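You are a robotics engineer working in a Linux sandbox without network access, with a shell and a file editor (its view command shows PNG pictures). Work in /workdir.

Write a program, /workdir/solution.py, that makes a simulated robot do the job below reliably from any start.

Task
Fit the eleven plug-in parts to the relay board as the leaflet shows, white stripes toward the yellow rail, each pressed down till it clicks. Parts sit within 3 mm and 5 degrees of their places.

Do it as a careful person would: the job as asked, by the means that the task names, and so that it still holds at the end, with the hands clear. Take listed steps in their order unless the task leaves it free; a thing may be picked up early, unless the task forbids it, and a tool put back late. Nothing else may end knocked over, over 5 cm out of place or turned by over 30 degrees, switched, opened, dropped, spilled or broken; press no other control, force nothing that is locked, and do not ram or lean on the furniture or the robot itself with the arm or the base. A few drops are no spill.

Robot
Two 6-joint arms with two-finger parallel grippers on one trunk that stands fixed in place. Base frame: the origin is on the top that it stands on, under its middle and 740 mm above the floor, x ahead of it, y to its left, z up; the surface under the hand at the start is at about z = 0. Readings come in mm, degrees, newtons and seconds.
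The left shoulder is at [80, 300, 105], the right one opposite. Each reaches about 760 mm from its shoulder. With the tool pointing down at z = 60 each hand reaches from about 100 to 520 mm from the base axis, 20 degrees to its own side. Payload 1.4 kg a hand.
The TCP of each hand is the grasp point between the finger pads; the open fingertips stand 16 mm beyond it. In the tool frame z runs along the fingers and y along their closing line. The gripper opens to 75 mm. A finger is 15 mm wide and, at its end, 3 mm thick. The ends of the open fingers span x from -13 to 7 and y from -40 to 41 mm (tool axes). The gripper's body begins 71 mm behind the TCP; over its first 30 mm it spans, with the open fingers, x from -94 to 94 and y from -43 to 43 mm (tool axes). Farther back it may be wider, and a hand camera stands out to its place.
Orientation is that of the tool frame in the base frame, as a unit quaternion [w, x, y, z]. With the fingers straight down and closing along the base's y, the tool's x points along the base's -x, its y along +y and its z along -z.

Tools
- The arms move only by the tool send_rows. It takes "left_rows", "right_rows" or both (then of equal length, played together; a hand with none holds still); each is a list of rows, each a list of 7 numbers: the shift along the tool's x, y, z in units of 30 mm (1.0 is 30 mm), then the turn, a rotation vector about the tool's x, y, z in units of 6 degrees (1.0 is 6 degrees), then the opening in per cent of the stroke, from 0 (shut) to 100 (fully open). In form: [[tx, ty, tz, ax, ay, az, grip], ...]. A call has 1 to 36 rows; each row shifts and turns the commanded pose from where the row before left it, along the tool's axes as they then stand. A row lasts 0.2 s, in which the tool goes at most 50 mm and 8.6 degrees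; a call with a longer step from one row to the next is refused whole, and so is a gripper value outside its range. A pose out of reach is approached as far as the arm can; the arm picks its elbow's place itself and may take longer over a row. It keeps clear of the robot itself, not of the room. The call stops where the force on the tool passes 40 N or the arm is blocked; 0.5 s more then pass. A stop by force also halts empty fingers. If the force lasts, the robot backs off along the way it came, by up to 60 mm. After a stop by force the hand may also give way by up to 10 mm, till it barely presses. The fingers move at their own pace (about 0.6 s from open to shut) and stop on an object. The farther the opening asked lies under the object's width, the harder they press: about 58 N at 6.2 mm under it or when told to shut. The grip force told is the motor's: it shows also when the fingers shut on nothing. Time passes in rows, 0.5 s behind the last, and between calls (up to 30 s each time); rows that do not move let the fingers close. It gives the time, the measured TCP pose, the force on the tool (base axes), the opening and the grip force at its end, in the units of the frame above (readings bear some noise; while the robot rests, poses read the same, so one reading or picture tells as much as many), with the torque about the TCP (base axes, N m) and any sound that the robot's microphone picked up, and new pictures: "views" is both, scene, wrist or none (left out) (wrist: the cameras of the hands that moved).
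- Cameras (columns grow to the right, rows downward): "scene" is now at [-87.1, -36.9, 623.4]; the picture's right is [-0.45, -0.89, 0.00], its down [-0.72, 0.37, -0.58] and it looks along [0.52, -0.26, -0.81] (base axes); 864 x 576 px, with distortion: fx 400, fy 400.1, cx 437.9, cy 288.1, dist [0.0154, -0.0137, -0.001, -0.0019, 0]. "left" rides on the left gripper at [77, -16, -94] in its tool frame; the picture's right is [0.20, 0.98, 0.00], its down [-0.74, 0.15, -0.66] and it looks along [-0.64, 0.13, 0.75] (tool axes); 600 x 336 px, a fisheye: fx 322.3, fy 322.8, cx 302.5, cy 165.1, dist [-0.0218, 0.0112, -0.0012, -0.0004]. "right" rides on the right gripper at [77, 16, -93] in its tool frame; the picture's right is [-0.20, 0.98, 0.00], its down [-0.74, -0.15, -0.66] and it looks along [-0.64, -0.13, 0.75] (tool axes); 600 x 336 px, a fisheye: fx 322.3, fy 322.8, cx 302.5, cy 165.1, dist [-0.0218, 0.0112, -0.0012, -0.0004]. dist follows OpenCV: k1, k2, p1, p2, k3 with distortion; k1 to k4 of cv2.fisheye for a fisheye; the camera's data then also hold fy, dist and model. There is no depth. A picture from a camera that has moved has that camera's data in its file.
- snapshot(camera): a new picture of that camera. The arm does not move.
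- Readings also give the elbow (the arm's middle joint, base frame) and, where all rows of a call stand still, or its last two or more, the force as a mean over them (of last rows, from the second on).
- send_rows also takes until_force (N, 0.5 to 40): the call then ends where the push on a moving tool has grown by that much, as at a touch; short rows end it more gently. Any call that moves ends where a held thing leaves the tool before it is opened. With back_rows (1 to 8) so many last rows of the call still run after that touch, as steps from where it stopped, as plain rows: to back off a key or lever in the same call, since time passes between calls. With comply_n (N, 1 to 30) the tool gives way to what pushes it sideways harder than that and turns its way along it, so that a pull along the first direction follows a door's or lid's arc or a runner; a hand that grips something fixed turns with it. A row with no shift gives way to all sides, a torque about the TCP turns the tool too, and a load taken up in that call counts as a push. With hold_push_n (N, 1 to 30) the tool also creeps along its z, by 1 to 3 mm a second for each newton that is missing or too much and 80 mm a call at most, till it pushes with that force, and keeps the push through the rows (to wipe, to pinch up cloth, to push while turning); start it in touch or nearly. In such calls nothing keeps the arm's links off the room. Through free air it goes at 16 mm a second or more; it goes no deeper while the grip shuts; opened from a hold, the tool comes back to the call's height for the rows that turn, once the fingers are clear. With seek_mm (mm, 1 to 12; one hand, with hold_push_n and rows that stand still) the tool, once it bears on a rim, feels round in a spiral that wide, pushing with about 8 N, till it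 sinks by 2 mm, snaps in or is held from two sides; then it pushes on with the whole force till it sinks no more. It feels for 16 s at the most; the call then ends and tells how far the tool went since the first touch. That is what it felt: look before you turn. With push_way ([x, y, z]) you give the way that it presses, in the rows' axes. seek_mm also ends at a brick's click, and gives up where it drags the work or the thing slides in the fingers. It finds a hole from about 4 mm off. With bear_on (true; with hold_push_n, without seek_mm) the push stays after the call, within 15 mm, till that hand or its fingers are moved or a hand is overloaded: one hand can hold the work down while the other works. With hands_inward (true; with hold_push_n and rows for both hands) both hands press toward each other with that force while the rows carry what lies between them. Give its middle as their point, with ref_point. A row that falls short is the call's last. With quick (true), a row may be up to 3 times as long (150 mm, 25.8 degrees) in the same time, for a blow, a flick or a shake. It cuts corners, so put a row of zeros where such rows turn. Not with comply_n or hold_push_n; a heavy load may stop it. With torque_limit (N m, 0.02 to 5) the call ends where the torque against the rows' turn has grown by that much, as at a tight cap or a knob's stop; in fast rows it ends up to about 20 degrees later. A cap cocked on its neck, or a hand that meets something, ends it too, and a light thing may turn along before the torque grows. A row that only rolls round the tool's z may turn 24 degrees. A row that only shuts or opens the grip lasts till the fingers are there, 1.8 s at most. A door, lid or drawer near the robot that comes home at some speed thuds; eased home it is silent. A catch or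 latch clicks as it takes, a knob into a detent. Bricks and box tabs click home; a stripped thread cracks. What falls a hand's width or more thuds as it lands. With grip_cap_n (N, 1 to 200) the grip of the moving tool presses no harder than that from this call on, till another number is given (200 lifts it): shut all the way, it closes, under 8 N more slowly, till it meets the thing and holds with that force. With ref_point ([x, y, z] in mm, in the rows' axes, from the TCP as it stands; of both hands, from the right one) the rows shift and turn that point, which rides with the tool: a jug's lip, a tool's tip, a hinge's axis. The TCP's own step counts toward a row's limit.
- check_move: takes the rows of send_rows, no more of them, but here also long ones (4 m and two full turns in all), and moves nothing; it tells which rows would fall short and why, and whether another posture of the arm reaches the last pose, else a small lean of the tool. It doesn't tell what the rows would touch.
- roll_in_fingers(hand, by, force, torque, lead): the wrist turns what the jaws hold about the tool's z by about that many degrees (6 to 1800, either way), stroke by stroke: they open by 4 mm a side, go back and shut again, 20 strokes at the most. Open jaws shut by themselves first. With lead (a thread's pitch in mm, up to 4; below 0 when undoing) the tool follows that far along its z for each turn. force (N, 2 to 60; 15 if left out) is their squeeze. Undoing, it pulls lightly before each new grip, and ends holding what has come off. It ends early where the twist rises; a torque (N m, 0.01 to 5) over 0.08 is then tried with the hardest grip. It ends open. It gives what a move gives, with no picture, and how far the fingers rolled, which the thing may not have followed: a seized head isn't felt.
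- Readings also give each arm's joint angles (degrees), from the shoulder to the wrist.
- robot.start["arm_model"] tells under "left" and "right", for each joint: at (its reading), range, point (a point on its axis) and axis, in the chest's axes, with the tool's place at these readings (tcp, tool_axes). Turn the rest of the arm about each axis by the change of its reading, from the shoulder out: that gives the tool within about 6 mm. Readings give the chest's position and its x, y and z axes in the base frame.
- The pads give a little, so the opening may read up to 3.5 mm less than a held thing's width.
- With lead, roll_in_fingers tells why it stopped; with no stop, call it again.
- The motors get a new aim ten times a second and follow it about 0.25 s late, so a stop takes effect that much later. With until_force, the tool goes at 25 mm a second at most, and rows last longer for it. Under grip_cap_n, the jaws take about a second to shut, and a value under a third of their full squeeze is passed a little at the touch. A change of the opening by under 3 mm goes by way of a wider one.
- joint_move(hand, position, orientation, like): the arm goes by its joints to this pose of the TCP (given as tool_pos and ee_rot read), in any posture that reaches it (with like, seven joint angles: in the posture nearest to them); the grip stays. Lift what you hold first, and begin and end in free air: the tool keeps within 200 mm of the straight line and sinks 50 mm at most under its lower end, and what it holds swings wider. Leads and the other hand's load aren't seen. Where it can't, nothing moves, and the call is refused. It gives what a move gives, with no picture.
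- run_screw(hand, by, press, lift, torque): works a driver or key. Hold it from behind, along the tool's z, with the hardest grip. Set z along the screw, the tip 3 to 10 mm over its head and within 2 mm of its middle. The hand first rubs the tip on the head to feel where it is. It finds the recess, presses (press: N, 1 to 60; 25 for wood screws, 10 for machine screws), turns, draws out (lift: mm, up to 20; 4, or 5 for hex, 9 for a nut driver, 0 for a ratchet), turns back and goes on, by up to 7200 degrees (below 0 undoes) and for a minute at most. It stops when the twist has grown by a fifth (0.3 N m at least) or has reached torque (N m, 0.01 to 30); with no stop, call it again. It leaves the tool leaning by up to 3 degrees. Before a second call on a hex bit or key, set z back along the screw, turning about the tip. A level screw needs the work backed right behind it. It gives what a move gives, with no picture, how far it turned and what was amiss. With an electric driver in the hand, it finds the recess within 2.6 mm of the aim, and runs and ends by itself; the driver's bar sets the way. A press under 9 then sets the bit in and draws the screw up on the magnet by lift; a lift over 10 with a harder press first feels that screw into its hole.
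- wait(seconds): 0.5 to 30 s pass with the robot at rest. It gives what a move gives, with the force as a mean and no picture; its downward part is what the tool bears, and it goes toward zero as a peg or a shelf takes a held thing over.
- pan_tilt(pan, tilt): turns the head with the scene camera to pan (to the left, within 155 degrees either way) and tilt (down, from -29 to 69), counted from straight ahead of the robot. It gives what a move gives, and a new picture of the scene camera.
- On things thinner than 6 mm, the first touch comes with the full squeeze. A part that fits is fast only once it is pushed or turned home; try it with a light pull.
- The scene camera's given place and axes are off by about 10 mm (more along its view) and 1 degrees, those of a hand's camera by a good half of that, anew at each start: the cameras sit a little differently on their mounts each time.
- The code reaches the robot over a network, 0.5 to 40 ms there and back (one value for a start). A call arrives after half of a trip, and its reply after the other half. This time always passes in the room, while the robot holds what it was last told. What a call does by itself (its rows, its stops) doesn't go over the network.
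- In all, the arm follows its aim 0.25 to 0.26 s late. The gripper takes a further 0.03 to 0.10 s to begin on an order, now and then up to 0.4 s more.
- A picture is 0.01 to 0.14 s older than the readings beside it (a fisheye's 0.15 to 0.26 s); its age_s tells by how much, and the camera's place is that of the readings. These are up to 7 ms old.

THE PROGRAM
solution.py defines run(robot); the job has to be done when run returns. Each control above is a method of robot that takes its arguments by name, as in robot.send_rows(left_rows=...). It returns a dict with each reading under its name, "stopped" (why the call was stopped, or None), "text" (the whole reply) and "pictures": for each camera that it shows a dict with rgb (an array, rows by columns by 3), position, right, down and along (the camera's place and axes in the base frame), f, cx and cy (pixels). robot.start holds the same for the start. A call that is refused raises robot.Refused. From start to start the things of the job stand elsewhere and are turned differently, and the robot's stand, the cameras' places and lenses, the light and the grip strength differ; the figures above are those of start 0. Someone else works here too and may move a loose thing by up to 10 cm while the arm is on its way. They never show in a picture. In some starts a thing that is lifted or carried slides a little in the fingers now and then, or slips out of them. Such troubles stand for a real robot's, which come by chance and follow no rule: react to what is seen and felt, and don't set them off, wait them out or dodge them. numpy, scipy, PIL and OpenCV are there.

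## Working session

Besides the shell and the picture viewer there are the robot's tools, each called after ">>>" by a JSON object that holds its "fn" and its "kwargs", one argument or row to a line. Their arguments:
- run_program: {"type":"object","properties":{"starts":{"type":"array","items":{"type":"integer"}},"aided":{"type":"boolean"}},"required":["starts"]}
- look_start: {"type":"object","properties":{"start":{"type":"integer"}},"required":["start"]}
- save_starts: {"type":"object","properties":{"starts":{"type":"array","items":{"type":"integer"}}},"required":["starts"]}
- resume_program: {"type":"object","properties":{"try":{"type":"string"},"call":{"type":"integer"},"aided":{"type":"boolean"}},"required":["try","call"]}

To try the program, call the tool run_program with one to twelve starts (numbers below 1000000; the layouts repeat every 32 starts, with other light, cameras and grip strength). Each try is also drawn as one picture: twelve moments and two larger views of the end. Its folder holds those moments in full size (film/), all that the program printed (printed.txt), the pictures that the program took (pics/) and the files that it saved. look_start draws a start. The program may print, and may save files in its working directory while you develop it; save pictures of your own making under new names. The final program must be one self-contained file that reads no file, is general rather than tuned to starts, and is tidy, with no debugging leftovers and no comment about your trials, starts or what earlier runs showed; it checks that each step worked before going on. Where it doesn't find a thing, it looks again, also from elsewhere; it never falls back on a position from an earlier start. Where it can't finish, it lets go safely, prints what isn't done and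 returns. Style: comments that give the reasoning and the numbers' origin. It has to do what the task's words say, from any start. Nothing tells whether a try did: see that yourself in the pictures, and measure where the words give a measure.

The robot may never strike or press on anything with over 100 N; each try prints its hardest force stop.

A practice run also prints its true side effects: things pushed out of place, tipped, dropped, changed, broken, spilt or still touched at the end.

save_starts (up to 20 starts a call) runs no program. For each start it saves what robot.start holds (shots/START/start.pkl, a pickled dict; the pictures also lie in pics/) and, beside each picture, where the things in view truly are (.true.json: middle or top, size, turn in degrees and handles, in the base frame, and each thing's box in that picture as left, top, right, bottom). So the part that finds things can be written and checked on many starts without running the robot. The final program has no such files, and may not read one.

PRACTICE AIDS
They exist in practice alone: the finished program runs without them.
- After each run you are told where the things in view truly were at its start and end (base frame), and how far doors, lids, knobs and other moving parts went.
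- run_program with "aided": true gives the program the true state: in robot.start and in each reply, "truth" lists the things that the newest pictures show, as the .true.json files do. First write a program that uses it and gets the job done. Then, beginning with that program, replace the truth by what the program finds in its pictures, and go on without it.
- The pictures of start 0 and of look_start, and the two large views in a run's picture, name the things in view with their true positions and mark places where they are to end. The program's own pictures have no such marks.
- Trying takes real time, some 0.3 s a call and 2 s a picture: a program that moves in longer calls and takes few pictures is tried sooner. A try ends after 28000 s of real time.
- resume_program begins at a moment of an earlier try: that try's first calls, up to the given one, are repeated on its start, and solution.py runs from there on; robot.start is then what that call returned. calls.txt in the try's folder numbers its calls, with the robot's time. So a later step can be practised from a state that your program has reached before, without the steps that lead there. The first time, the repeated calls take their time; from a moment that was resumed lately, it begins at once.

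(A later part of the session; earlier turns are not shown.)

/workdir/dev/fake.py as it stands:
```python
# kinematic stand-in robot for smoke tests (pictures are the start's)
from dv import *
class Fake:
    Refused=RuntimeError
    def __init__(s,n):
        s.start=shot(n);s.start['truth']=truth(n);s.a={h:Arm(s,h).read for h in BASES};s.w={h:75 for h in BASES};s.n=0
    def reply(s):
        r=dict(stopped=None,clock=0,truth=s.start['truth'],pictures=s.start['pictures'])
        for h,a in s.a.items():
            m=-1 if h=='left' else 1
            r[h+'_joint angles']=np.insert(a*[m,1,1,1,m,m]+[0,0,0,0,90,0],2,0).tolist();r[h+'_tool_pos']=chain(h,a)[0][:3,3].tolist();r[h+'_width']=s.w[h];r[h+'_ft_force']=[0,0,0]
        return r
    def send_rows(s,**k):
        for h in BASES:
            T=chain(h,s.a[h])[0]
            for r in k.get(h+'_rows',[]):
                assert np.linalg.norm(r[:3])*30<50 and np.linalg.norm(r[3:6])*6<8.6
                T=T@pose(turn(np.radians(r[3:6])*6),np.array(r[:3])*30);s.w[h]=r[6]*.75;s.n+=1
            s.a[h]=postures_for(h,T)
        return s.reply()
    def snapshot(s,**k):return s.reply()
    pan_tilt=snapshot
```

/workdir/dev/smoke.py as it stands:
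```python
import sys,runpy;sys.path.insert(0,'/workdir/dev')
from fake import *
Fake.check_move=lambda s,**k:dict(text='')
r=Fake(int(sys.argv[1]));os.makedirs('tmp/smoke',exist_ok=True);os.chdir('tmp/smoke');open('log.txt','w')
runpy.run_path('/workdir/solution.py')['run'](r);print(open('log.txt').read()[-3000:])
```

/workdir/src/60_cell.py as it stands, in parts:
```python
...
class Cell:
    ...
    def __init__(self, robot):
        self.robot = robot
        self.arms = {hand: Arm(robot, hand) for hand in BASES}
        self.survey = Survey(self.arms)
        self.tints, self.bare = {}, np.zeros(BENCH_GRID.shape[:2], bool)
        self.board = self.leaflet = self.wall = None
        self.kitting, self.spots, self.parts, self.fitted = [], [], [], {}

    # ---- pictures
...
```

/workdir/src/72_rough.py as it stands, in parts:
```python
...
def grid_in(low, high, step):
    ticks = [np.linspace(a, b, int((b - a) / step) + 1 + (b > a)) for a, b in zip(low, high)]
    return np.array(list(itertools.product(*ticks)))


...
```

```bash
cd /workdir; cat src/78_hands.py src/82_job.py
```

```text
# ------------------------------------------------------------------------ handling parts

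def in_axes(frame, information):
    """An information matrix that is given in a frame's axes, in those of the base."""
    axes = np.kron(np.eye(2), frame[:3, :3])
    return axes @ information @ axes.T


class Hands(Inventory):
    """Takes parts up and sets them down. Each step is aimed from a picture taken just before."""

    TOUCH = 8.0     # N; the joints' friction alone shows as up to 5 N in a slow move

    def approach(self, arm, target):
        """A slow straight move that ends at a touch. Gives how far it stayed short, in mm."""
        arm.slide(target, 10, rest=1, until_force=self.TOUCH)
        return np.linalg.norm(arm.tool[:3, 3] - target[:3, 3]) if arm.reply["stopped"] else 0.0

    def leave(self, arm, without=()):
        """Draw the hand out from between things."""
        room = self.room(arm, without)
        for distance in (40, 20):
            end = way_out(room, arm.tool, arm.width, arm.load, distance)
            if end is not None:
                return arm.slide(end, 14, rest=1)
        return arm.slide(shifted(arm.tool, -30 * arm.tool[:3, 2]), 10, rest=1)

    def recheck(self, picture, part):
        """Fit a part anew in a close picture. If it is not as it was, it becomes a spot again."""
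        bodies = self.bodies([part])
        crops = [Crop(picture, part.middle, part.kind.colour, bodies)]
        guess = Guess(part.kind, part.pose, part.resting, crops, bodies, part.prior(2.5, 3, 0.6, 0.7))
        there = guess.fit.share > 0.35 and guess.filled + guess.fit.share > 1.1
        if not there:
            self.lose(part)
        self.notice(picture)
        if not there:
            raise Setback(f"the {part.kind.name} is not where it was")
        return guess.pose

    def lose(self, part, shift=0.0):
        """The part has to be looked at again before anything more is done with it."""
        if part in self.parts:
            self.parts.remove(part)
        self.spots.append(Spot(part.kind.colour, part.middle + shift, 500))

    def reach_for(self, arm, part, tool, opening):
        """Bring the fingers to a pose at a part, aimed anew from 40 mm away. Gives the part's
        pose in the tool frame."""
        hover = way_out(self.room(arm, [part], alone=True), tool, opening)
        if hover is None:
            raise Setback("no straight way to the part")
        self.go(arm, postures_for(arm.hand, hover), opening)
        way = hover[:3, 3] - tool[:3, 3]
        seen = self.recheck(self.snap(arm), part)
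        tool = within_reach(arm, seen @ inverse(part.pose) @ tool)
        arm.slide(within_reach(arm, shifted(tool, 0.7 * way)), rest=1)
        short = self.approach(arm, tool)
        if short > 4:
            self.leave(arm, [part])
            self.lose(part)
            raise Setback(f"the fingers met something {short:.0f} mm early")
        arm.settle(shifted(arm.tool, 0.7 * UP) if short else tool, 1.2)
        return inverse(arm.tool) @ seen

    def pick(self, arm, part, grasp, width, rough=False):
        """Take a part by a grasp (the tool's pose in the part's frame) and lift it."""
        room, tool = self.room(arm, [part], alone=True), part.pose @ grasp
        # Open as wide as leaves the fingers as far from other things as from the part.
        plays = np.array([8, 6, 4.5, 3, 2, 1.5])
        free = [room.gaps(postures_for(arm.hand, tool[None]), width + 2 * play)[0] for play in plays]
        free = [gap[:-1].min() if gap[-1] > min(free[-1][-1], 1.5) - 0.3 else -1 for gap in free]
        opening = min(width + 2 * plays[np.argmax(np.minimum(free, plays))], STROKE)
        in_tool = self.reach_for(arm, part, tool, opening)
        arm.send([], opening=0, rest=1, grip_cap_n=25 if rough else 200)
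        # The pads give by up to 3.5 mm.
        if not (arm.width > 4 if rough else width - 4.5 < arm.width < width + 2.5):
            felt = arm.width
            arm.send([], opening=opening, rest=1)
            self.leave(arm, [part])
            self.lose(part)
            raise Setback(f"the fingers closed to {felt:.1f} mm, not {width:.1f}")
        self.parts.remove(part)
        arm.load = Load(part.kind, in_tool if rough else squared_up(in_tool, grasp), arm.width + 1 if rough else width)
        self.leave(arm)
        self.check_grip(arm)

    def sight_load(self, picture, load):
        """Find how the part now sits in the fingers. It can slide between the pads and turn about
        their closing line, but hardly in other ways. False if it is not made out."""
        kind, tool = load.kind, picture.tool
        expected, pivot = tool @ load.in_tool, apply(tool, (0, 0, 8))
        bodies = self.bodies()
        crop = Crop(picture, apply(expected, kind.shape.middle), kind.colour, bodies)
        slides = np.array(list(itertools.product(np.arange(-10, 10.1, 2), [0], np.arange(-8, 12.1, 2)))) @ tool[:3, :3].T
        turned = np.array([twisted(expected, np.r_[0, 0, 0, np.radians(angle) * tool[:3, 1]], pivot)
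                           for angle in range(-40, 41, 5)])
        rotations = np.repeat(turned[:, :3, :3], len(slides), 0)
        middles = ((turned @ [*kind.shape.middle, 1])[:, None, :3] + slides).reshape(-1, 3)
        best = crop.scores(kind, rotations, middles, 400).argmax()
        slid = pose(rotations[best], middles[best] - rotations[best] @ kind.shape.middle)
        kept, moved = (Guess(kind, start, False, [crop], bodies, in_axes(tool, stiffness([s, 0.5, s], [1, 2 * s, 1])))
                       for start, s in ((expected, 1.0), (slid, 3)))
        guess = moved if moved.merit > 1.06 * kept.merit and moved.fit.share > kept.fit.share else kept
        load.in_tool = inverse(tool) @ guess.pose
        return guess.fit.share > 0.35 and guess.filled + guess.fit.share > 0.9

    def look_at_load(self, arm):
        """A picture in which the load has been found anew."""
        self.check_grip(arm)
        picture = self.snap(arm)
        if abs(arm.width - arm.load.width + 1) > 3.5 or not self.sight_load(picture, arm.load):
            raise Setback(f"the {arm.load.kind.name} sits amiss in the fingers")
        return picture

    def set_down(self, arm, frame):
        """Set the load down in a pose, and see how it has come to rest."""
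        load = arm.load
        hover = way_out(self.room(arm, alone=True), frame @ inverse(load.in_tool), load.width, load)
        if hover is None:
            raise Setback("no straight way down")
        self.go(arm, postures_for(arm.hand, hover))
        picture = self.look_at_load(arm)
        self.notice(picture, [load.body(picture.tool)])
        tool = frame @ inverse(load.in_tool)
        if hold_costs(self.room(arm), shifted(tool, 1.5 * UP)[None], load.width, 1)[0] == np.inf:
            raise Setback("the part cannot be set down as it now sits")
        arm.slide(shifted(tool, 7 * UP), 14, rest=1)
        part = self.lower_and_release(arm, tool)
        flat = laid_flat(load.kind, part.pose, self.ground)
        if flat is not None:
            part.pose, part.resting = flat, True
        part.pose = self.recheck(self.snap(arm), part)

    def lower_and_release(self, arm, tool):
        """Lower the load till it bears on the bench, and let go of it."""
        load = arm.load
        self.approach(arm, shifted(tool, -1 * UP))
        if not arm.reply["stopped"]:
            arm.bear([arm.tool] * 2, [-2 * UP] * 2, load.in_tool[:3, 3])
        self.check_grip(arm)
        part = Thing(load.kind, load.kind.shape, arm.tool @ load.in_tool, False, 1.5)
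        arm.load = None
        arm.send([], opening=load.width + 12, rest=1)
        self.leave(arm)
        self.parts.append(part)
        return part

    def put_aside(self, arm):
        """Set the load down on a bare place just as it hangs in the fingers."""
        load, room = arm.load, self.room(arm, alone=True)
        # The fingers may also be brought nearer to upright, by turning about their closing line.
        axes = np.array([about_z(heading) @ turn(share * rotvec_of(turn_between(arm.tool[:3, 2], -UP))) @ arm.tool[:3, :3]
                         for share in (0, 0.3, 0.6, 1) for heading in range(0, 360, 15)])
        lowest = np.vstack([load.spheres, finger_spheres(load.width + 12)])
        heights = -(axes[:, 2] @ lowest[:, :3].T - lowest[:, 3]).min(1)
        tools = np.array([[pose(rotation, place + (height + 0.5) * UP) for rotation, height in zip(axes, heights)]
                          for place in self.bare_places()]).reshape(-1, len(axes), 4, 4)
        costs = hold_costs(room, tools, load.width, 6) + np.repeat([0, 3, 5, 6], 24)
        costs += np.linalg.norm(tools[..., :3, 3] - self.fitter.base, axis=-1) / 200
        for index in np.argsort(costs.ravel())[:30]:
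            tool = tools.reshape(-1, 4, 4)[index]
            hover = way_out(room, tool, load.width, load) if costs.flat[index] < np.inf else None
            if hover is not None and self.can_go(arm, postures_for(arm.hand, hover)):
                self.go(arm, postures_for(arm.hand, hover))
                self.approach(arm, shifted(tool, 4 * UP))
                return self.lose(self.lower_and_release(arm, arm.tool if arm.reply["stopped"] else shifted(tool, -3 * UP)))
        raise Setback("no place to put the part")

    def drag(self, arm, part, tool, shift):
        """Draw a part along the bench: the fingertips grip better on it than it does on the bench."""
        raised = shifted(tool, 3 * UP)
        self.reach_for(arm, part, raised, 0.0)
        start, tip = shifted(arm.tool, -3 * UP), (0, 0, FINGERTIP)
        shares = np.r_[0, 0, 0, np.linspace(0, 1, int(np.linalg.norm(shift) / 3))]
        arm.bear([shifted(start, share * shift) for share in shares], [-4 * UP + 2 * unit(shift) * (share > 0) for share in shares], tip)
        gone = (arm.tool - start)[:3, 3] * [1, 1, 0]
        self.leave(arm, [part])
        self.lose(part, gone)


def within_reach(arm, tool):
    """The pose itself, or one up to 6 mm nearer to the arm's base if that is needed."""
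    inward = unit((arm.base - tool[:3, 3]) * [1, 1, 0])
    for distance in np.arange(0, 6.1, 0.5):
        if arm.spare(postures_for(arm.hand, shifted(tool, distance * inward))) > 0.5:
            return shifted(tool, distance * inward)
    raise Setback("the part is out of reach")

# ------------------------------------------------------------------------------- the job

class Job(Hands):
    """Fits the parts one by one, in the leaflet's order."""

    def __init__(self, robot):
        super().__init__(robot)
        self.calibrated = set()
        # Grasps that were tried to no avail, by kind: the arm, and the tool's pose.
        self.failures = collections.defaultdict(list)

    def prepare(self):
        """Find the fixtures, calibrate the arm that has the board, and spot the parts."""
        pictures = self.robot.start["pictures"]
        picture = self.develop(pictures["scene"])
        for hand, arm in self.arms.items():
            self.sight_fingers(self.develop(pictures[hand], arm))
        for heading in (0, -35, 35, -70, 70, None):
            if self.find_fixtures(picture):
                break
            if heading is None:
                raise Setback("the board or the leaflet is not to be seen")
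            picture = self.overlook(400 * about_z(heading)[:, 0])
        self.look_round()
        self.make_ready(self.fitter)
        self.board.doubt = 1.0
        self.look_round()

    def make_ready(self, arm):
        if arm not in self.calibrated:
            self.calibrate(arm, 7 if arm is self.fitter else 5)
            self.calibrated.add(arm)

    # ---- finding

    def known(self, kind):
        """A part of this kind whose pose is known, after looking at the spots of its colour."""
        for _ in range(8):
            parts = [part for part in self.parts if part.kind is kind]
            spots = [spot for spot in self.spots if spot.colour == kind.colour]
            if parts or not spots:
                break
            self.examine(min(spots, key=lambda spot: np.linalg.norm(spot.middle - self.fitter.tool[:3, 3])))
        return parts[0] if parts else None

    def examine(self, spot):
        for arm in sorted(self.arms.values(), key=lambda arm: arm is not self.nearest_arm(spot.middle)):
            if np.linalg.norm(spot.middle - arm.base) < 800:
                self.make_ready(arm)
                part = self.inspect(spot, arm)
                if part or not self.seen_unclearly:
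                    return part
        self.forget_spots(spot.colour, spot.middle)
        return None

    def find(self, kind):
        """A part of this kind. Failing that, look round with the head, and then with the hands at
        all that the head cannot see to be bare bench."""
        part = self.known(kind)
        if not part:
            self.look_round()
            part = self.known(kind)
        hidden = BENCH_GRID[self.on_bench(BENCH_GRID) & ~self.clear_now]
        while not part and len(hidden) > 12:
            crowd = [len(near) for near in KDTree(hidden).query_ball_point(hidden, 90)]
            point = hidden[np.argmax(crowd)]
            arm = self.nearest_arm(point)
            postures, toward, merit = self.viewpoints(arm, point + 12 * UP, (220, 280), 0.2)
            looked_at = np.linalg.norm(hidden - point, axis=1) < 60
            for choice in np.argsort(-150 * toward[:, 2] - merit)[:5]:
                if self.can_go(arm, postures[choice], STROKE):
                    self.go(arm, postures[choice], STROKE)
                    picture = self.snap(arm)
                    self.notice(picture)
                    looked_at |= [np.linalg.norm(other - point) < 130 and self.unhidden(picture, other + 12 * UP)
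                                  for other in hidden]
                    break
            hidden, part = hidden[~looked_at], self.known(kind)
        if not part:
            raise Missing(f"no {kind.name} is to be found")
        return part

    # ---- bringing a part to its socket

    def seats(self, name, kind):
        seat = self.board.pose @ seat_of(name, kind)[0]
        return np.array([seat] if kind.striped else [seat, seat @ pose(about_z(180))])

    def shunned(self, arm, kind, tools):
        """A cost for grasps that are like ones that have failed."""
        costs = np.zeros(len(tools))
        for hand, tool in self.failures[kind]:
            turned = np.abs(tools[:, :3, :3] - tool[:3, :3]).sum((1, 2))
            costs += (hand is arm) * 4 * np.exp(-turned / 1.5) * (np.linalg.norm(tools[:, :3, 3] - tool[:3, 3], axis=1) < 50)
        return costs

    def advance(self, name, part):
        """One step with a part: into its socket, or to where that is easier."""
        kind = part.kind
        for spot in [spot for spot in self.spots if np.linalg.norm(spot.middle - part.middle) < 75]:
            if spot in self.spots:
                self.examine(spot)
        if part not in self.parts:
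            return
        plan = Plan(self, kind, self.seats(name, kind), [part])
        tools = part.pose @ plan.grasps.frames
        picks = plan.picks(part, lambda arm: self.shunned(arm, kind, tools) + (arm is not self.fitter))
        for _, arm, index in picks[:25]:
            if self.can_reach(arm, plan.rooms[arm], tools[index], plan.grasps.widths[index] + 6):
                self.failures[kind].append((arm, tools[index]))
                self.pick(arm, part, plan.grasps.frames[index], plan.grasps.widths[index])
                return self.deliver(arm, name, plan, plan.grasps.seating[index])
        return self.shift_roughly(part, plan.rooms)

    def can_reach(self, arm, room, tool, opening):
        hover = way_out(room, tool, opening)
        if hover is not None and self.can_go(arm, postures_for(arm.hand, hover), opening):
            self.make_ready(arm)
            return True
        return False

    def shift_roughly(self, part, rooms):
        """Fetch or drag a part that no proper grasp can take where it lies."""
        kind, options = part.kind, []
        for arm, room in rooms.items():
            found = rough_grasps(room, part)
            shunned = self.shunned(arm, kind, np.array([tool for _, tool, _ in found]).reshape(-1, 4, 4))
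            options += [(cost + extra, arm, tool, width, None) for (cost, tool, width), extra in zip(found, shunned)]
            for rank, shift in enumerate(drag_shifts(room, part)[:12:3]):
                tools = np.array(drag_touches(room, part, shift)).reshape(-1, 4, 4)
                costs = 5 + rank / 2 + np.arange(len(tools)) / 40 + self.shunned(arm, kind, tools)
                options += [(cost, arm, tool, 0.0, shift) for cost, tool in zip(costs, tools)]
        for _, arm, tool, width, shift in sorted(options, key=lambda option: option[0])[:150]:
            if self.can_reach(arm, rooms[arm], tool, width and width + 3):
                self.failures[kind].append((arm, tool))
                if shift is not None:
                    return self.drag(arm, part, tool, shift)
                self.pick(arm, part, inverse(part.pose) @ tool, width, rough=True)
                return self.put_aside(arm)
        self.lose(part)
        raise Setback(f"no way to get at the {kind.name}")

    def deliver(self, arm, name, plan, may_seat):
        load = arm.load
        self.look_at_load(arm)
        for is_seat, frame in plan.destinations(arm, load, may_seat):
            tool = frame @ inverse(load.in_tool)
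            hover = shifted(tool, 32 * UP) if is_seat else way_out(plan.rooms[arm], tool, load.width, load)
            if hover is not None and self.can_go(arm, postures_for(arm.hand, hover)):
                if not is_seat:
                    return self.set_down(arm, frame)
                self.go(arm, postures_for(arm.hand, hover))
                return self.insert(arm, name, inverse(self.board.pose) @ frame)
        raise Setback(f"the {load.kind.name} cannot go anywhere as it is held")

    # ---- plugging in

    def aim(self, arm, seat):
        """The tool's pose when the load is home, from one picture of both load and socket."""
        picture = self.look_at_load(arm)
        others = [*self.bodies([self.board]), arm.load.body(picture.tool)]
        fit = Fit([picture], BOARD, self.board.pose, stiffness(2.5, 0.8), (8, 5, 3, 2, 2), others,
                  pivot=apply(self.board.pose, seat[:3, 3]))
        target = (fit.pose if fit.share > 0.3 else self.board.pose) @ seat @ inverse(arm.load.in_tool)
        if hold_costs(self.room(arm), shifted(target, 2 * UP)[None], arm.load.width, 0.5)[0] == np.inf:
            raise Setback(f"the {arm.load.kind.name} cannot be seated as it now sits")
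        return target

    def insert(self, arm, name, seat):
        """Plug the load into its socket, from above it, till it clicks."""
        load = arm.load
        arm.slide(shifted(self.aim(arm, seat), 19 * UP), rest=1)
        for _ in range(3):
            target = self.aim(arm, seat)
            arm.slide(shifted(target, 16 * UP), rest=1)
            arm.settle(shifted(target, 13 * UP), 1.0)
            arm.slide(shifted(target, 9 * UP), 2, rest=1)
            if self.push_home(arm, target):
                break
            arm.slide(shifted(target, 20 * UP), 6, rest=1)
        else:
            self.leave(arm)
            raise Setback(f"the {load.kind.name} does not go into {name}")
        arm.load = None
        arm.send([], opening=load.width + 7, rest=1)
        self.leave(arm)
        self.fitted[name] = Thing(load.kind, load.kind.shape, self.board.pose @ seat, doubt=0.5)

    def push_home(self, arm, target):
        """Let the pins feel for their slots, then press harder and harder. True at the click."""
        pins, arm.sounds = arm.load.in_tool[:3, 3], ""
        start = shifted(target, 7 * UP)
        arm.bear([start], [-3 * UP], pins, rest=2)
        for sideways in (1.6, 2.4, 3.2):
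            # Against the friction of pins and joints, 2.4 N move the part about 3 mm.
            angles = np.radians(np.arange(30, 361, 30))
            circle = np.c_[sideways * np.cos(angles), sideways * np.sin(angles), np.full(12, -3)]
            arm.bear([start] * 13, [*circle, -3 * UP], pins)
            self.check_grip(arm)
            here = arm.tool
            for force in (7, 12, 17, 22, 27):
                if "snap" in arm.sounds:
                    break
                before = arm.tool[2, 3]
                arm.bear([shifted(here, (target[2, 3] + 1 - here[2, 3]) * UP)], [-force * UP], pins)
                # Pins that stand on the socket's floor are not forced.
                if force >= 12 and arm.tool[2, 3] > max(before - 1, target[2, 3] + 5):
                    break
            if "snap" in arm.sounds:
                return True
        return False

    # ---- the whole

    def tidy_hands(self):
        """After a setback, nothing stays in the fingers."""
        for arm in self.arms.values():
            for _ in range(3):
                if arm.load:
                    try:
                        self.check_grip(arm)
                        self.put_aside(arm)
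                    except Setback as setback:
                        print(f"setback: {setback}")

    def fit(self, name, kind):
        for _ in range(16):
            try:
                self.advance(name, self.find(kind))
            except Missing:
                raise
            except Setback as setback:
                print(f"setback at {name}: {setback}")
                self.tidy_hands()
            if name in self.fitted:
                self.failures[kind].clear()
                return
        raise Setback(f"the {kind.name} could not be fitted")

    def work(self):
        self.prepare()
        for step in STEPS:
            for name, kind in step.items():
                try:
                    self.fit(name, KINDS[kind])
                except Setback as setback:
                    print(f"{name} is not done: {setback}")
        for arm in self.arms.values():
            if not arm.parked:
                self.park(arm)


def run(robot):
    Job(robot).work()
```

```bash
cd /workdir; cat dev/rec.py dev/dv.py dev/see.py dev/exp9.py dev/plans.py dev/build.py
```

```text
# ---- dev harness
import pickle, time, traceback, builtins, os, io
np.set_printoptions(precision=1,suppress=True,linewidth=200)
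def log(*a):
    with open('log.txt','a') as f: builtins.print(*a,file=f)
K57=np.array([1,1,1,57.3,57.3,57.3])
class Rec:
    def __init__(s,robot): s.r=robot;s.start=robot.start;s.Refused=robot.Refused;s.n=0;s.truth=robot.start.get('truth');s.clock=0;s.npic=0;s.verbose=False
    def __getattr__(s,n):
        f=getattr(s.r,n)
        def g(**k):
            r=f(**k);s.n+=1;s.clock=r.get('clock',s.clock)
            with open('calls.pkl','ab') as fh:pickle.dump((s.n,n,k,{q:v for q,v in r.items() if q not in('pictures','truth')}),fh)
            if r.get('truth'):s.truth=r['truth']
            odd={q:v for q,v in r.items() if not q.startswith(('left','right','taken','stopped in','the right tool','the left tool','stops so','chest','head','clock','text','pictures','truth')) and v is not None}
            if odd and odd!={'heard':'snap'} and 'as much as was asked' not in str(odd):log('   !',s.n,{q:str(v)[15:95] if q=='stopped' else v for q,v in odd.items()})
            return r
        return g
_develop=Cell.develop
def develop(self,data,arm=None):
    p=_develop(self,data,arm);R=self.robot;R.npic+=1;p.no=R.npic;os.makedirs('p',exist_ok=True)
    d=dict(raw=p.raw,camera=p.camera,told=p.told,pose=p.pose,size=p.size,fisheye=p.fisheye,focal=p.focal,centre=p.centre,distortion=p.distortion,width=arm.width if arm else 0,
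        tint=self.tints.get(p.camera),truth=R.truth,call=R.n,board=self.board and self.board.pose,by=[f.name for f in traceback.extract_stack()[-5:-1]],
        things=[(t.kind if isinstance(t.kind,str) else t.kind.name,t.pose) for t in (*self.kitting,*self.parts,*self.fitted.values(),*[self.leaflet]*bool(self.leaflet))],**{k:getattr(p,k) for k in('read','causes','tool') if hasattr(p,k)})
    pickle.dump(d,open(f'p/{p.no}.pkl','wb'));return p
Cell.develop=develop
def note(p,*a):
    with open('notes.pkl','ab') as f:pickle.dump((p.no,p.pose,getattr(p,'tool',None),*a),f)
class Pk(pickle.Pickler):
    def persistent_id(s,o):
        if isinstance(o,Rec):return ('robot',)
        if isinstance(o,type) and globals().get(o.__name__) is o:return('g',o.__name__)
        if isinstance(o,Kind):return('kind',o.name)
        if isinstance(o,Shape):
            for n in('BOARD','LEAFLET','KITTING_BLOCK'):
                if globals()[n] is o:return('g',n)
            for k in KINDS.values():
                if k.shape is o:return('shape',k.name)
def checkpoint(cell,**extra):
    R=cell.robot;Pk(open(f'state{R.n}.pkl','wb')).dump((cell,extra))
def restore(robot,path):
    class U(pickle.Unpickler):
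        def persistent_load(s,i):return robot if i[0]=='robot' else globals()[i[1]] if i[0]=='g' else KINDS[i[1]] if i[0]=='kind' else KINDS[i[1]].shape
    return U(open('/workdir/runs/'+path,'rb')).load()
def wrap(cls,name,after):
    old=getattr(cls,name)
    def new(self,*a,**k):
        try:r=old(self,*a,**k)
        except Setback as e:log(' X',self.robot.n,self.robot.npic,name,e,*GS[-1:]);raise
        after(self,r,*a,**k);return r
    setattr(cls,name,new)
def near_truth(self,kind,p):
    ts=[t for t in self.robot.truth or [] if kind.name.split()[-1] in t['name'] and np.linalg.norm(p-t['centre'])<30]
    return min(ts,key=lambda t:np.linalg.norm(p-t['centre'])) if ts else None
def told(self,kind,T):
    m=apply(T,kind.shape.middle);t=near_truth(self,kind,m)
    return f"{kind.name} {m} yaw {heading_of(T[:,0]):.0f} tilt {np.degrees(np.arccos(np.clip(T[2,2],-1,1))):.0f}"+(f" | true {t['name'][:9]} {t['centre']} {t['yaw']} {t['tilt']}" if t else '')
wrap(Cell,'sight_board',lambda s,f,p,*a:(log('board',p.no,p.camera,'FAIL' if f is None else '%.2f %d strain %.1f'%(f.share,f.matched,s.survey.strains[-1]))))
wrap(Inventory,'inspect',lambda s,r,sp,*a:log('inspect',s.robot.npic,sp.colour,sp.middle,'->',r and told(s,r.kind,r.pose)))
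wrap(Hands,'recheck',lambda s,r,p,part:(log('  recheck',p.no,twist_between(part.pose,r,part.middle)*K57,GS[-1],told(s,part.kind,r)),note(p,'part',part.kind.name,r)))
wrap(Hands,'approach',lambda s,r,a,t:r and log('  approach',s.robot.n,'short %.1f'%r,(a.tool-t)[:3,3]))
wrap(Hands,'pick',lambda s,r,a,part,g,w,rough=False:log('  picked',s.robot.n,a.hand,'rough'*rough,'width %.1f of %.1f'%(a.width,w),apply(g,(0,0,16)),g[:3,2]))
wrap(Hands,'drag',lambda s,r,a,part,t,sh:log('  dragged',s.robot.n,a.hand,sh,t[:3,2],t[:3,0],a.read))
wrap(Hands,'put_aside',lambda s,r,a:log('  aside',s.robot.n,s.spots[-1].middle))
wrap(Hands,'set_down',lambda s,r,a,f:log('  set down',s.robot.n))
wrap(Inventory,'look_round',lambda s,r:log('look round',s.robot.npic,[(q.colour,*map(int,q.middle[:2])) for q in s.spots],len(s.kitting)))
_ph=Job.push_home
def push_home(self,arm,target):
    tr=[];ob=Arm.bear
    def bear(a,T,F,*x,**k):
        r=ob(a,T,F,*x,**k);tr.append('%s%.0f:%.1f'%('o'*(len(F)>1),-F[-1][2],a.tool[2,3]-target[2,3])+('!' if 'snap' in a.reply.get('heard','') else ''));return r
    Arm.bear=bear
    try:r=_ph(self,arm,target)
    finally:Arm.bear=ob
    log('  push',self.robot.n,arm.load.kind.name,r,*tr,'end',twist_between(target,arm.tool,(target@arm.load.in_tool)[:3,3])*K57,'F',arm.force,'z',target[:3,2]);return r
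Job.push_home=push_home
_fit=Job.fit
def fit(self,name,kind):
    log('==',name,'call',self.robot.n,'pic',self.robot.npic,'t %.0f cpu %.0f'%(self.robot.clock,time.process_time()));checkpoint(self);_fit(self,name,kind)
Job.fit=fit
def print(*a):log('PRINT',*a)
_run=run
def run(robot):
    try:_run(Rec(robot))
    except Exception:log(traceback.format_exc());builtins.print('CRASH')
    log('== end cpu %.0f'%time.process_time())
_sl=Hands.sight_load
def sight_load(self,p,load):
    b=load.in_tool;r=_sl(self,p,load);log('  load',p.no,r,twist_between(b,load.in_tool,np.array([0,0,8.]))*K57,*GS[-2:]);note(p,'load',load.kind.name,p.tool@load.in_tool);return r
Hands.sight_load=sight_load
GS=[]
_Gi=Guess.__init__
def Gi(s,*a,**k):
    _Gi(s,*a,**k)
    if len(a)>5:GS.append('%.2f/%.2f/%.0f'%(s.filled,s.fit.share,s.merit))
Guess.__init__=Gi
import os,sys,pickle,json,glob,time
os.environ['OMP_NUM_THREADS']='1';os.environ['OPENBLAS_NUM_THREADS']='1'
sys.path.insert(0,'/workdir/dev');os.chdir('/workdir')
from lib import *
import lib
from mont import mont
np.set_printoptions(precision=2,suppress=True,linewidth=200)
def shot(s): return pickle.load(open(f'/workdir/shots/{s}/start.pkl','rb'))
def truth(s):
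    seen={}
    for c in ['scene','right','left']:
        for th in json.load(open(f'/workdir/shots/{s}/pics/000_{c}.true.json'))['things']: seen.setdefault((th['name'],tuple(th['centre'])),th)
    return list(seen.values())
def show(P,pts=(),sc=2,crop=None,gamma=.8):
    im=P.rgb;o=np.zeros(2)
    if crop is not None:
        c,r=crop;o=np.round(c).astype(int)-r
        im=np.pad(im,((2*r,2*r),(2*r,2*r),(0,0)))[max(0,o[1]+2*r):max(0,o[1]+4*r),max(0,o[0]+2*r):max(0,o[0]+4*r)]
        if im.shape[:2]!=(2*r,2*r): im=np.zeros((2*r,2*r,3),np.float32)
    im=cv2.resize(im[:,:,::-1],None,fx=sc,fy=sc,interpolation=cv2.INTER_CUBIC)
    im=np.clip((np.maximum(im,0)/255.)**gamma*255,0,255).astype(np.uint8)
    for uv,col in zip(pts,[(0,0,255),(255,0,255),(0,255,255),(255,255,0)]*9):
        for u in np.reshape(uv,(-1,2))-o:
            if np.abs(u).max()<5000:cv2.circle(im,(int((u[0]+.5)*sc*16-8),int((u[1]+.5)*sc*16-8)),12,col,-1,cv2.LINE_AA,4)
    return im
def outline(P,S,T,others=()):
    e=Edges(P,S,T,others);return P.project(apply(T,e.local))
def label(im,t,y=14): 
    cv2.putText(im,str(t),(3,y),0,.45,(0,0,0),3);cv2.putText(im,str(t),(3,y),0,.45,(255,255,255),1);return im
def rec(run): return pickle.load(open(f'/workdir/runs/{run}/rec.pkl','rb'))
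def pic(d,tints=None):
    P=Picture.__new__(Picture);P.__dict__.update(d);P.fingers=[];P.weighed=False
    if P.camera!='scene':P.finger_shape=finger_shape(round(P.width,1));P.fingers=[(P.finger_shape,P.tool)]
    if tints:P.balance(tints[P.camera])
    return P
class Stub:
    def __init__(s,start):s.start=start;s.truth=None
def cell_of(D):
    c=Cell(Stub(D['start']))
    for h in c.arms:c.arms[h].errors=D['errors'][h].copy()
    c.survey.mounts={k:v.copy() for k,v in D['mounts'].items()};c.tints=D['tints']
    c.board=Thing('board',BOARD,D['board'],doubt=2);c.leaflet=Thing('l',LEAFLET,D['leaflet'],doubt=5);c.wall=D['wall']
    return c
RUNS8=[f'008_start{s}' for s in(1,2,6,18,21,31)]
def part_views(runs=RUNS8):
    out=[]
    for run in runs:
        D=rec(run)
        for i,p in enumerate(D['pics']):
            if isinstance(p['tag'],tuple):
                P=pic(p,D['tints']);P.run=run;P.i=i;P.t=p['tag'][1];P.c=np.array(P.t['centre']);out.append(P)
    return out
NAME={'plug-in buzzer':'buzzer','three-way terminal block':'3-way terminal block','four-way terminal block':'4-way terminal block','six-way terminal block':'6-way terminal block'}
def kind_of(t):return KINDS[NAME.get(t['name'],t['name'])]
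def kinds_like(k):return [q for q in KINDS.values() if q.colour==k.colour]
def wire(P,k,T):
    S=k.shape;pts=apply(T,S.edge_points);d=np.linalg.norm(pts-P.eye,axis=1)
    return P.project(pts[cast([(S,T)],P.eye,unit(pts-P.eye))[0]>d-.5])
def stream(path):
    f=open(path,'rb')
    while True:
        try:yield pickle.load(f)
        except EOFError:return
def calls(run):return {c[0]:c[1:] for c in stream(f'/workdir/runs/{run}/calls.pkl')}
def notes(run):return list(stream(f'/workdir/runs/{run}/notes.pkl'))
def P_(run,no):
    d=pickle.load(open(f'/workdir/runs/{run}/p/{no}.pkl','rb'));P=pic(d);P.balance(d['tint'] if d['tint'] is not None else log_chroma(BENCH_COLOUR));return P
def shapeof(n):return {'kitting block':KITTING_BLOCK,'leaflet':LEAFLET,'board':BOARD}.get(n) or KINDS[n].shape
# see.py run:no[,no..] ... -> tmp/m.png : pictures with the known things' outlines (as of the time of the picture) and noted fits
import sys;sys.path.insert(0,'/workdir/dev')
from dv import *
ims=[];sc=float(os.environ.get('SC',0.85))
for a in sys.argv[1:]:
    run,nos=a.split(':');run=run.replace('_','_start')
    N=notes(run) if os.path.exists(f'runs/{run}/notes.pkl') else []
    for no in nos.split(','):
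      for no in (range(int(no.split('-')[0]),int(no.split('-')[-1])+1)):
        P=P_(run,no);things=[(shapeof(n),T) for n,T in P.things]+[(BOARD,P.board)]*(P.board is not None)
        pts=np.vstack([outline(P,S,T)[::2] for S,T in things]+[np.zeros((0,2))]);extra=[np.zeros((0,2))]
        for n,p,tool,what,kn,T in N:
            if n==no:P.pose=p;extra.append(outline(P,BOARD if what=='board' else KINDS[kn].shape,T))
        s=sc*(1 if P.fisheye else 600/864)
        im=show(P,[pts,np.vstack(extra)] if not os.environ.get('RAW') else [],s)[:int(336*sc*1.0) if P.fisheye else None]
        im=cv2.resize(im,(int(600*sc),int(336*sc)));ims.append(label(im,f'{run} {no} {P.camera} {P.by[-2 if P.by[-1] in ("snap","overlook") else -1]} c{P.call}'))
n=int(os.environ.get('N',3))
while len(ims)%n:ims.append(ims[0]*0)
cv2.imwrite('tmp/m.png',np.vstack([np.hstack(ims[i:i+n]) for i in range(0,len(ims),n)]))
def run(robot):
    robot=Rec(robot)
    try:
        c=Job(robot);c.prepare()
        far=[s for s in c.spots if min(np.linalg.norm((s.middle-b)[:2]) for b in BASES.values())>690]
        for s in far:
            part=c.examine(s)
            for _ in range(3):
                if not part:break
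                checkpoint(c,part=part)
                name=next(n for st in STEPS for n in st if st[n]==part.kind.name)
                try:c.advance(name,part)
                except Setback as e:log('setback',e);c.tidy_hands()
                if name in c.fitted:break
                part=c.known(part.kind)
    except Exception:log(traceback.format_exc())
import sys;sys.path.insert(0,'/workdir/dev')
from dv import *
def true_cell(s,cls=Inventory,flip=0):
    c=cls(Stub(shot(s)));P=c.develop(c.robot.start['pictures']['scene']);c.find_fixtures(P)
    kb=[t for t in truth(s) if t['name']=='kitting block'];fam=[(325,-300,-90),(325,-200,-90),(442,-195,-45),(371,-195,-45),(371,-124,-45),(371,-266,-45)]
    f=min(fam,key=lambda f:np.linalg.norm(c.board.pose[:2,3]-f[:2]));c.board.pose=pose(about_z(f[2]),(*f[:2],0))
    c.board.doubt=1.0;c.leaflet.doubt=4
    x,y=BENCH_GRID[...,0],BENCH_GRID[...,1]
    loc=apply(inverse(c.board.pose),BENCH_GRID);c.bare=(np.abs(loc[...,0])<500)&(loc[...,1]>-300)&(loc[...,1]<c.wall)
    for t in truth(s):
        if t['name']=='kitting block':c.kitting.append(Thing('k',KITTING_BLOCK,pose(about_z(t['yaw']),t['centre'][:2]+[0]),doubt=1.5));continue
        try:k=kind_of(t)
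        except KeyError:continue
        R=about_z(t['yaw'])@about_x(t['tilt']*(1-2*flip))
        T=pose(R,t['centre']-R@k.shape.middle);T[2,3]+=max(t['foot_top_z'][0],0)-apply(T,k.shape.hull)[:,2].min()
        c.parts.append(Thing(k,k.shape,T,True,1.0));c.parts[-1].t=t
    return c
if __name__=='__main__':
  for s in map(int,sys.argv[1:]):
    c=true_cell(s,flip=s%2);t0=time.time();out=[]
    pass
    for st in STEPS:
        for n,k in st.items():
            k=KINDS[k];S=c.board.pose@seat_of(n,k)[0];seats=np.array([S]+[S@pose(about_z(180))]*(not k.striped))
            ps=[p for p in c.parts if p.kind is k]
            if ps:
                p=ps[0];t0=time.time();P=Plan(c,k,seats,[p]);r=P.picks(p,lambda a:0)
                if not r:
                    t0=time.time();g=sum((rough_grasps(rm,p) for rm in P.rooms.values()),[]);g.sort(key=lambda e:e[0])
                    out.append(f"{n}:{'rough%.1f/%d'%(g[0][0],len(g)) if g else 'NONE'}(r{min(np.linalg.norm((p.middle-b)[:2]) for b in BASES.values()):.0f},t{p.t['tilt']},{time.time()-t0:.0f}s)")
                elif 1:pass
                else:
                    cost,a,i=r[0];direct='stops' not in P.__dict__ or P.seating[a][i]<=P.stops[2][a][i]
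                    out.append(f"{n}:{a.hand[0]}{'' if direct else '*'}{cost:.0f}"+(f"t{p.t['tilt']}" if p.t['tilt'] and k.striped else '')+('(%.0fs)'%(time.time()-t0) if time.time()-t0>8 else ''))
                c.parts.remove(p)
            c.fitted[n]=Thing(k,k.shape,S,doubt=1)
    print(s,*out,flush=True)
import sys,glob
src=''.join(open(f).read() for f in sorted(glob.glob('/workdir/src/*.py')))
open('/workdir/dev/lib.py','w').write(src)
if len(sys.argv)>1:
    open('/workdir/solution.py','w').write(src+''.join('\n\n'+open('/workdir/dev/'+f).read() for f in sys.argv[1:] if f!='final'))
```

```bash
cd /workdir; export OMP_NUM_THREADS=1 OPENBLAS_NUM_THREADS=1
python3 - <<'E'
import re
p='src/72_rough.py';s=open(p).read()
s=s.replace("int((b - a) / step) + 1 + (b > a))","int(np.ceil((b - a) / step)) + 1)")
open(p,'w').write(s)
p='src/60_cell.py';s=open(p).read()
s=s.replace("""        self.board = self.leaflet = self.wall = None
""","""        self.board = self.leaflet = self.wall = None
        self.clear_now, self.seen_unclearly = self.bare, False
""")
open(p,'w').write(s)
E
python3 dev/build.py rec.py; rm -rf tmp/smoke; timeout 200 python3 dev/smoke.py 17 | tail -5; nproc; free -m
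```

```text
1
               total        used        free      shared  buff/cache   available
Mem:            3984         341        3436          13         429        3643
Swap:              0           0           0
```

>>> {"fn": "run_program", "kwargs": {
  "starts": [17,1],
  "aided": true
}}

```text
start 17: the program ran to its end; ended at 1225 s after 641 calls; force stops 0; side effects: none; picture: runs/015_start17/film.png
truly, at the start (base frame, mm): blue relay middle [146.0, 119.0, 19.0], turned -4.0 degrees; orange relay middle [133.0, -152.0, 19.0], turned -130.0 degrees; orange relay middle [320.0, 209.0, 19.0], turned 53.0 degrees; blue relay middle [460.0, -322.0, 19.0], turned 109.0 degrees; red fuse middle [223.0, 43.0, 5.0], turned -66.0 degrees; yellow fuse middle [414.0, -589.0, 5.0], turned -100.0 degrees; processor module middle [276.0, -617.0, 13.0], turned -18.0 degrees; plug-in buzzer middle [220.0, -175.0, 16.0], turned 110.0 degrees; three-way terminal block middle [351.0, -590.0, 13.0], turned 172.0 degrees; six-way terminal block middle [461.0, -176.0, 13.0], turned 116.0 degrees; four-way terminal block middle [444.0, 188.0, 13.0], turned 45.0 degrees; kitting block middle [325.0, -470.0, 6.0], turned -90.0 degrees; kitting block middle [325.0, 70.0, 6.0], turned -90.0 degrees; leaflet middle [631.0, -166.0, 133.0], turned -91.0 degrees
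truly, at the end (base frame, mm): blue relay middle [381.0, -266.0, 45.0], turned -90.0 degrees; orange relay middle [381.0, -166.0, 45.0], turned -90.0 degrees; orange relay middle [381.0, -216.0, 45.0], turned -90.0 degrees; blue relay middle [381.0, -116.0, 45.0], turned -90.0 degrees; red fuse middle [329.0, -116.0, 40.0], turned 90.0 degrees; yellow fuse middle [329.0, -172.0, 40.0], turned 90.0 degrees; processor module middle [329.0, -236.0, 40.0], turned -90.0 degrees; plug-in buzzer middle [323.0, -298.0, 41.0], turned -90.0 degrees; three-way terminal block middle [278.0, -116.0, 39.0], turned -90.0 degrees; six-way terminal block middle [278.0, -176.0, 39.0], turned -90.0 degrees; four-way terminal block middle [278.0, -240.0, 39.0], turned -90.0 degrees; kitting block middle [325.0, 70.0, 6.0], turned -90.0 degrees; kitting block middle [325.0, -470.0, 6.0], turned -90.0 degrees

start 1: the program ran to its end; ended at 224 s after 104 calls; force stops 0; side effects: wj module is still touched; picture: runs/015_start1/film.png
truly, at the start (base frame, mm): blue relay middle [306.0, -33.0, 15.0], turned -90.0 degrees; orange relay middle [557.0, 38.0, 19.0], turned -87.0 degrees; orange relay middle [379.0, 269.0, 19.0], turned -165.0 degrees; blue relay middle [438.0, -532.0, 19.0], turned 160.0 degrees; red fuse middle [201.0, 16.0, 5.0], turned -38.0 degrees; processor module middle [322.0, -368.0, 16.0], turned -99.0 degrees; plug-in buzzer middle [490.0, 46.0, 16.0], turned 131.0 degrees; three-way terminal block middle [459.0, -358.0, 13.0], turned 155.0 degrees; six-way terminal block middle [257.0, -568.0, 13.0], turned -31.0 degrees; four-way terminal block middle [500.0, 209.0, 13.0], turned -119.0 degrees; leaflet middle [591.0,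 -227.0, 133.0], turned -88.0 degrees; kitting block middle [325.0, -470.0, 6.0], turned -90.0 degrees; kitting block middle [325.0, 70.0, 6.0], turned -90.0 degrees
truly, at the end (base frame, mm): blue relay middle [306.0, -33.0, 15.0], turned -90.0 degrees; orange relay middle [557.0, 38.0, 19.0], turned -87.0 degrees; orange relay middle [379.0, 269.0, 19.0], turned -165.0 degrees; blue relay middle [438.0, -532.0, 19.0], turned 160.0 degrees; yellow fuse middle [177.0, -399.0, 5.0], turned 48.0 degrees; processor module middle [323.0, -368.0, 16.0], turned -99.0 degrees; plug-in buzzer middle [323.0, -298.0, 41.0], turned -90.0 degrees; three-way terminal block middle [459.0, -358.0, 13.0], turned 155.0 degrees; six-way terminal block middle [257.0, -568.0, 13.0], turned -31.0 degrees; four-way terminal block middle [500.0, 209.0, 13.0], turned -119.0 degrees; kitting block middle [325.0, -470.0, 6.0], turned -90.0 degrees; kitting block middle [325.0, 70.0, 6.0], turned -90.0 degrees; leaflet middle [591.0, -227.0, 133.0], turned -88.0 degrees
CRASH
```

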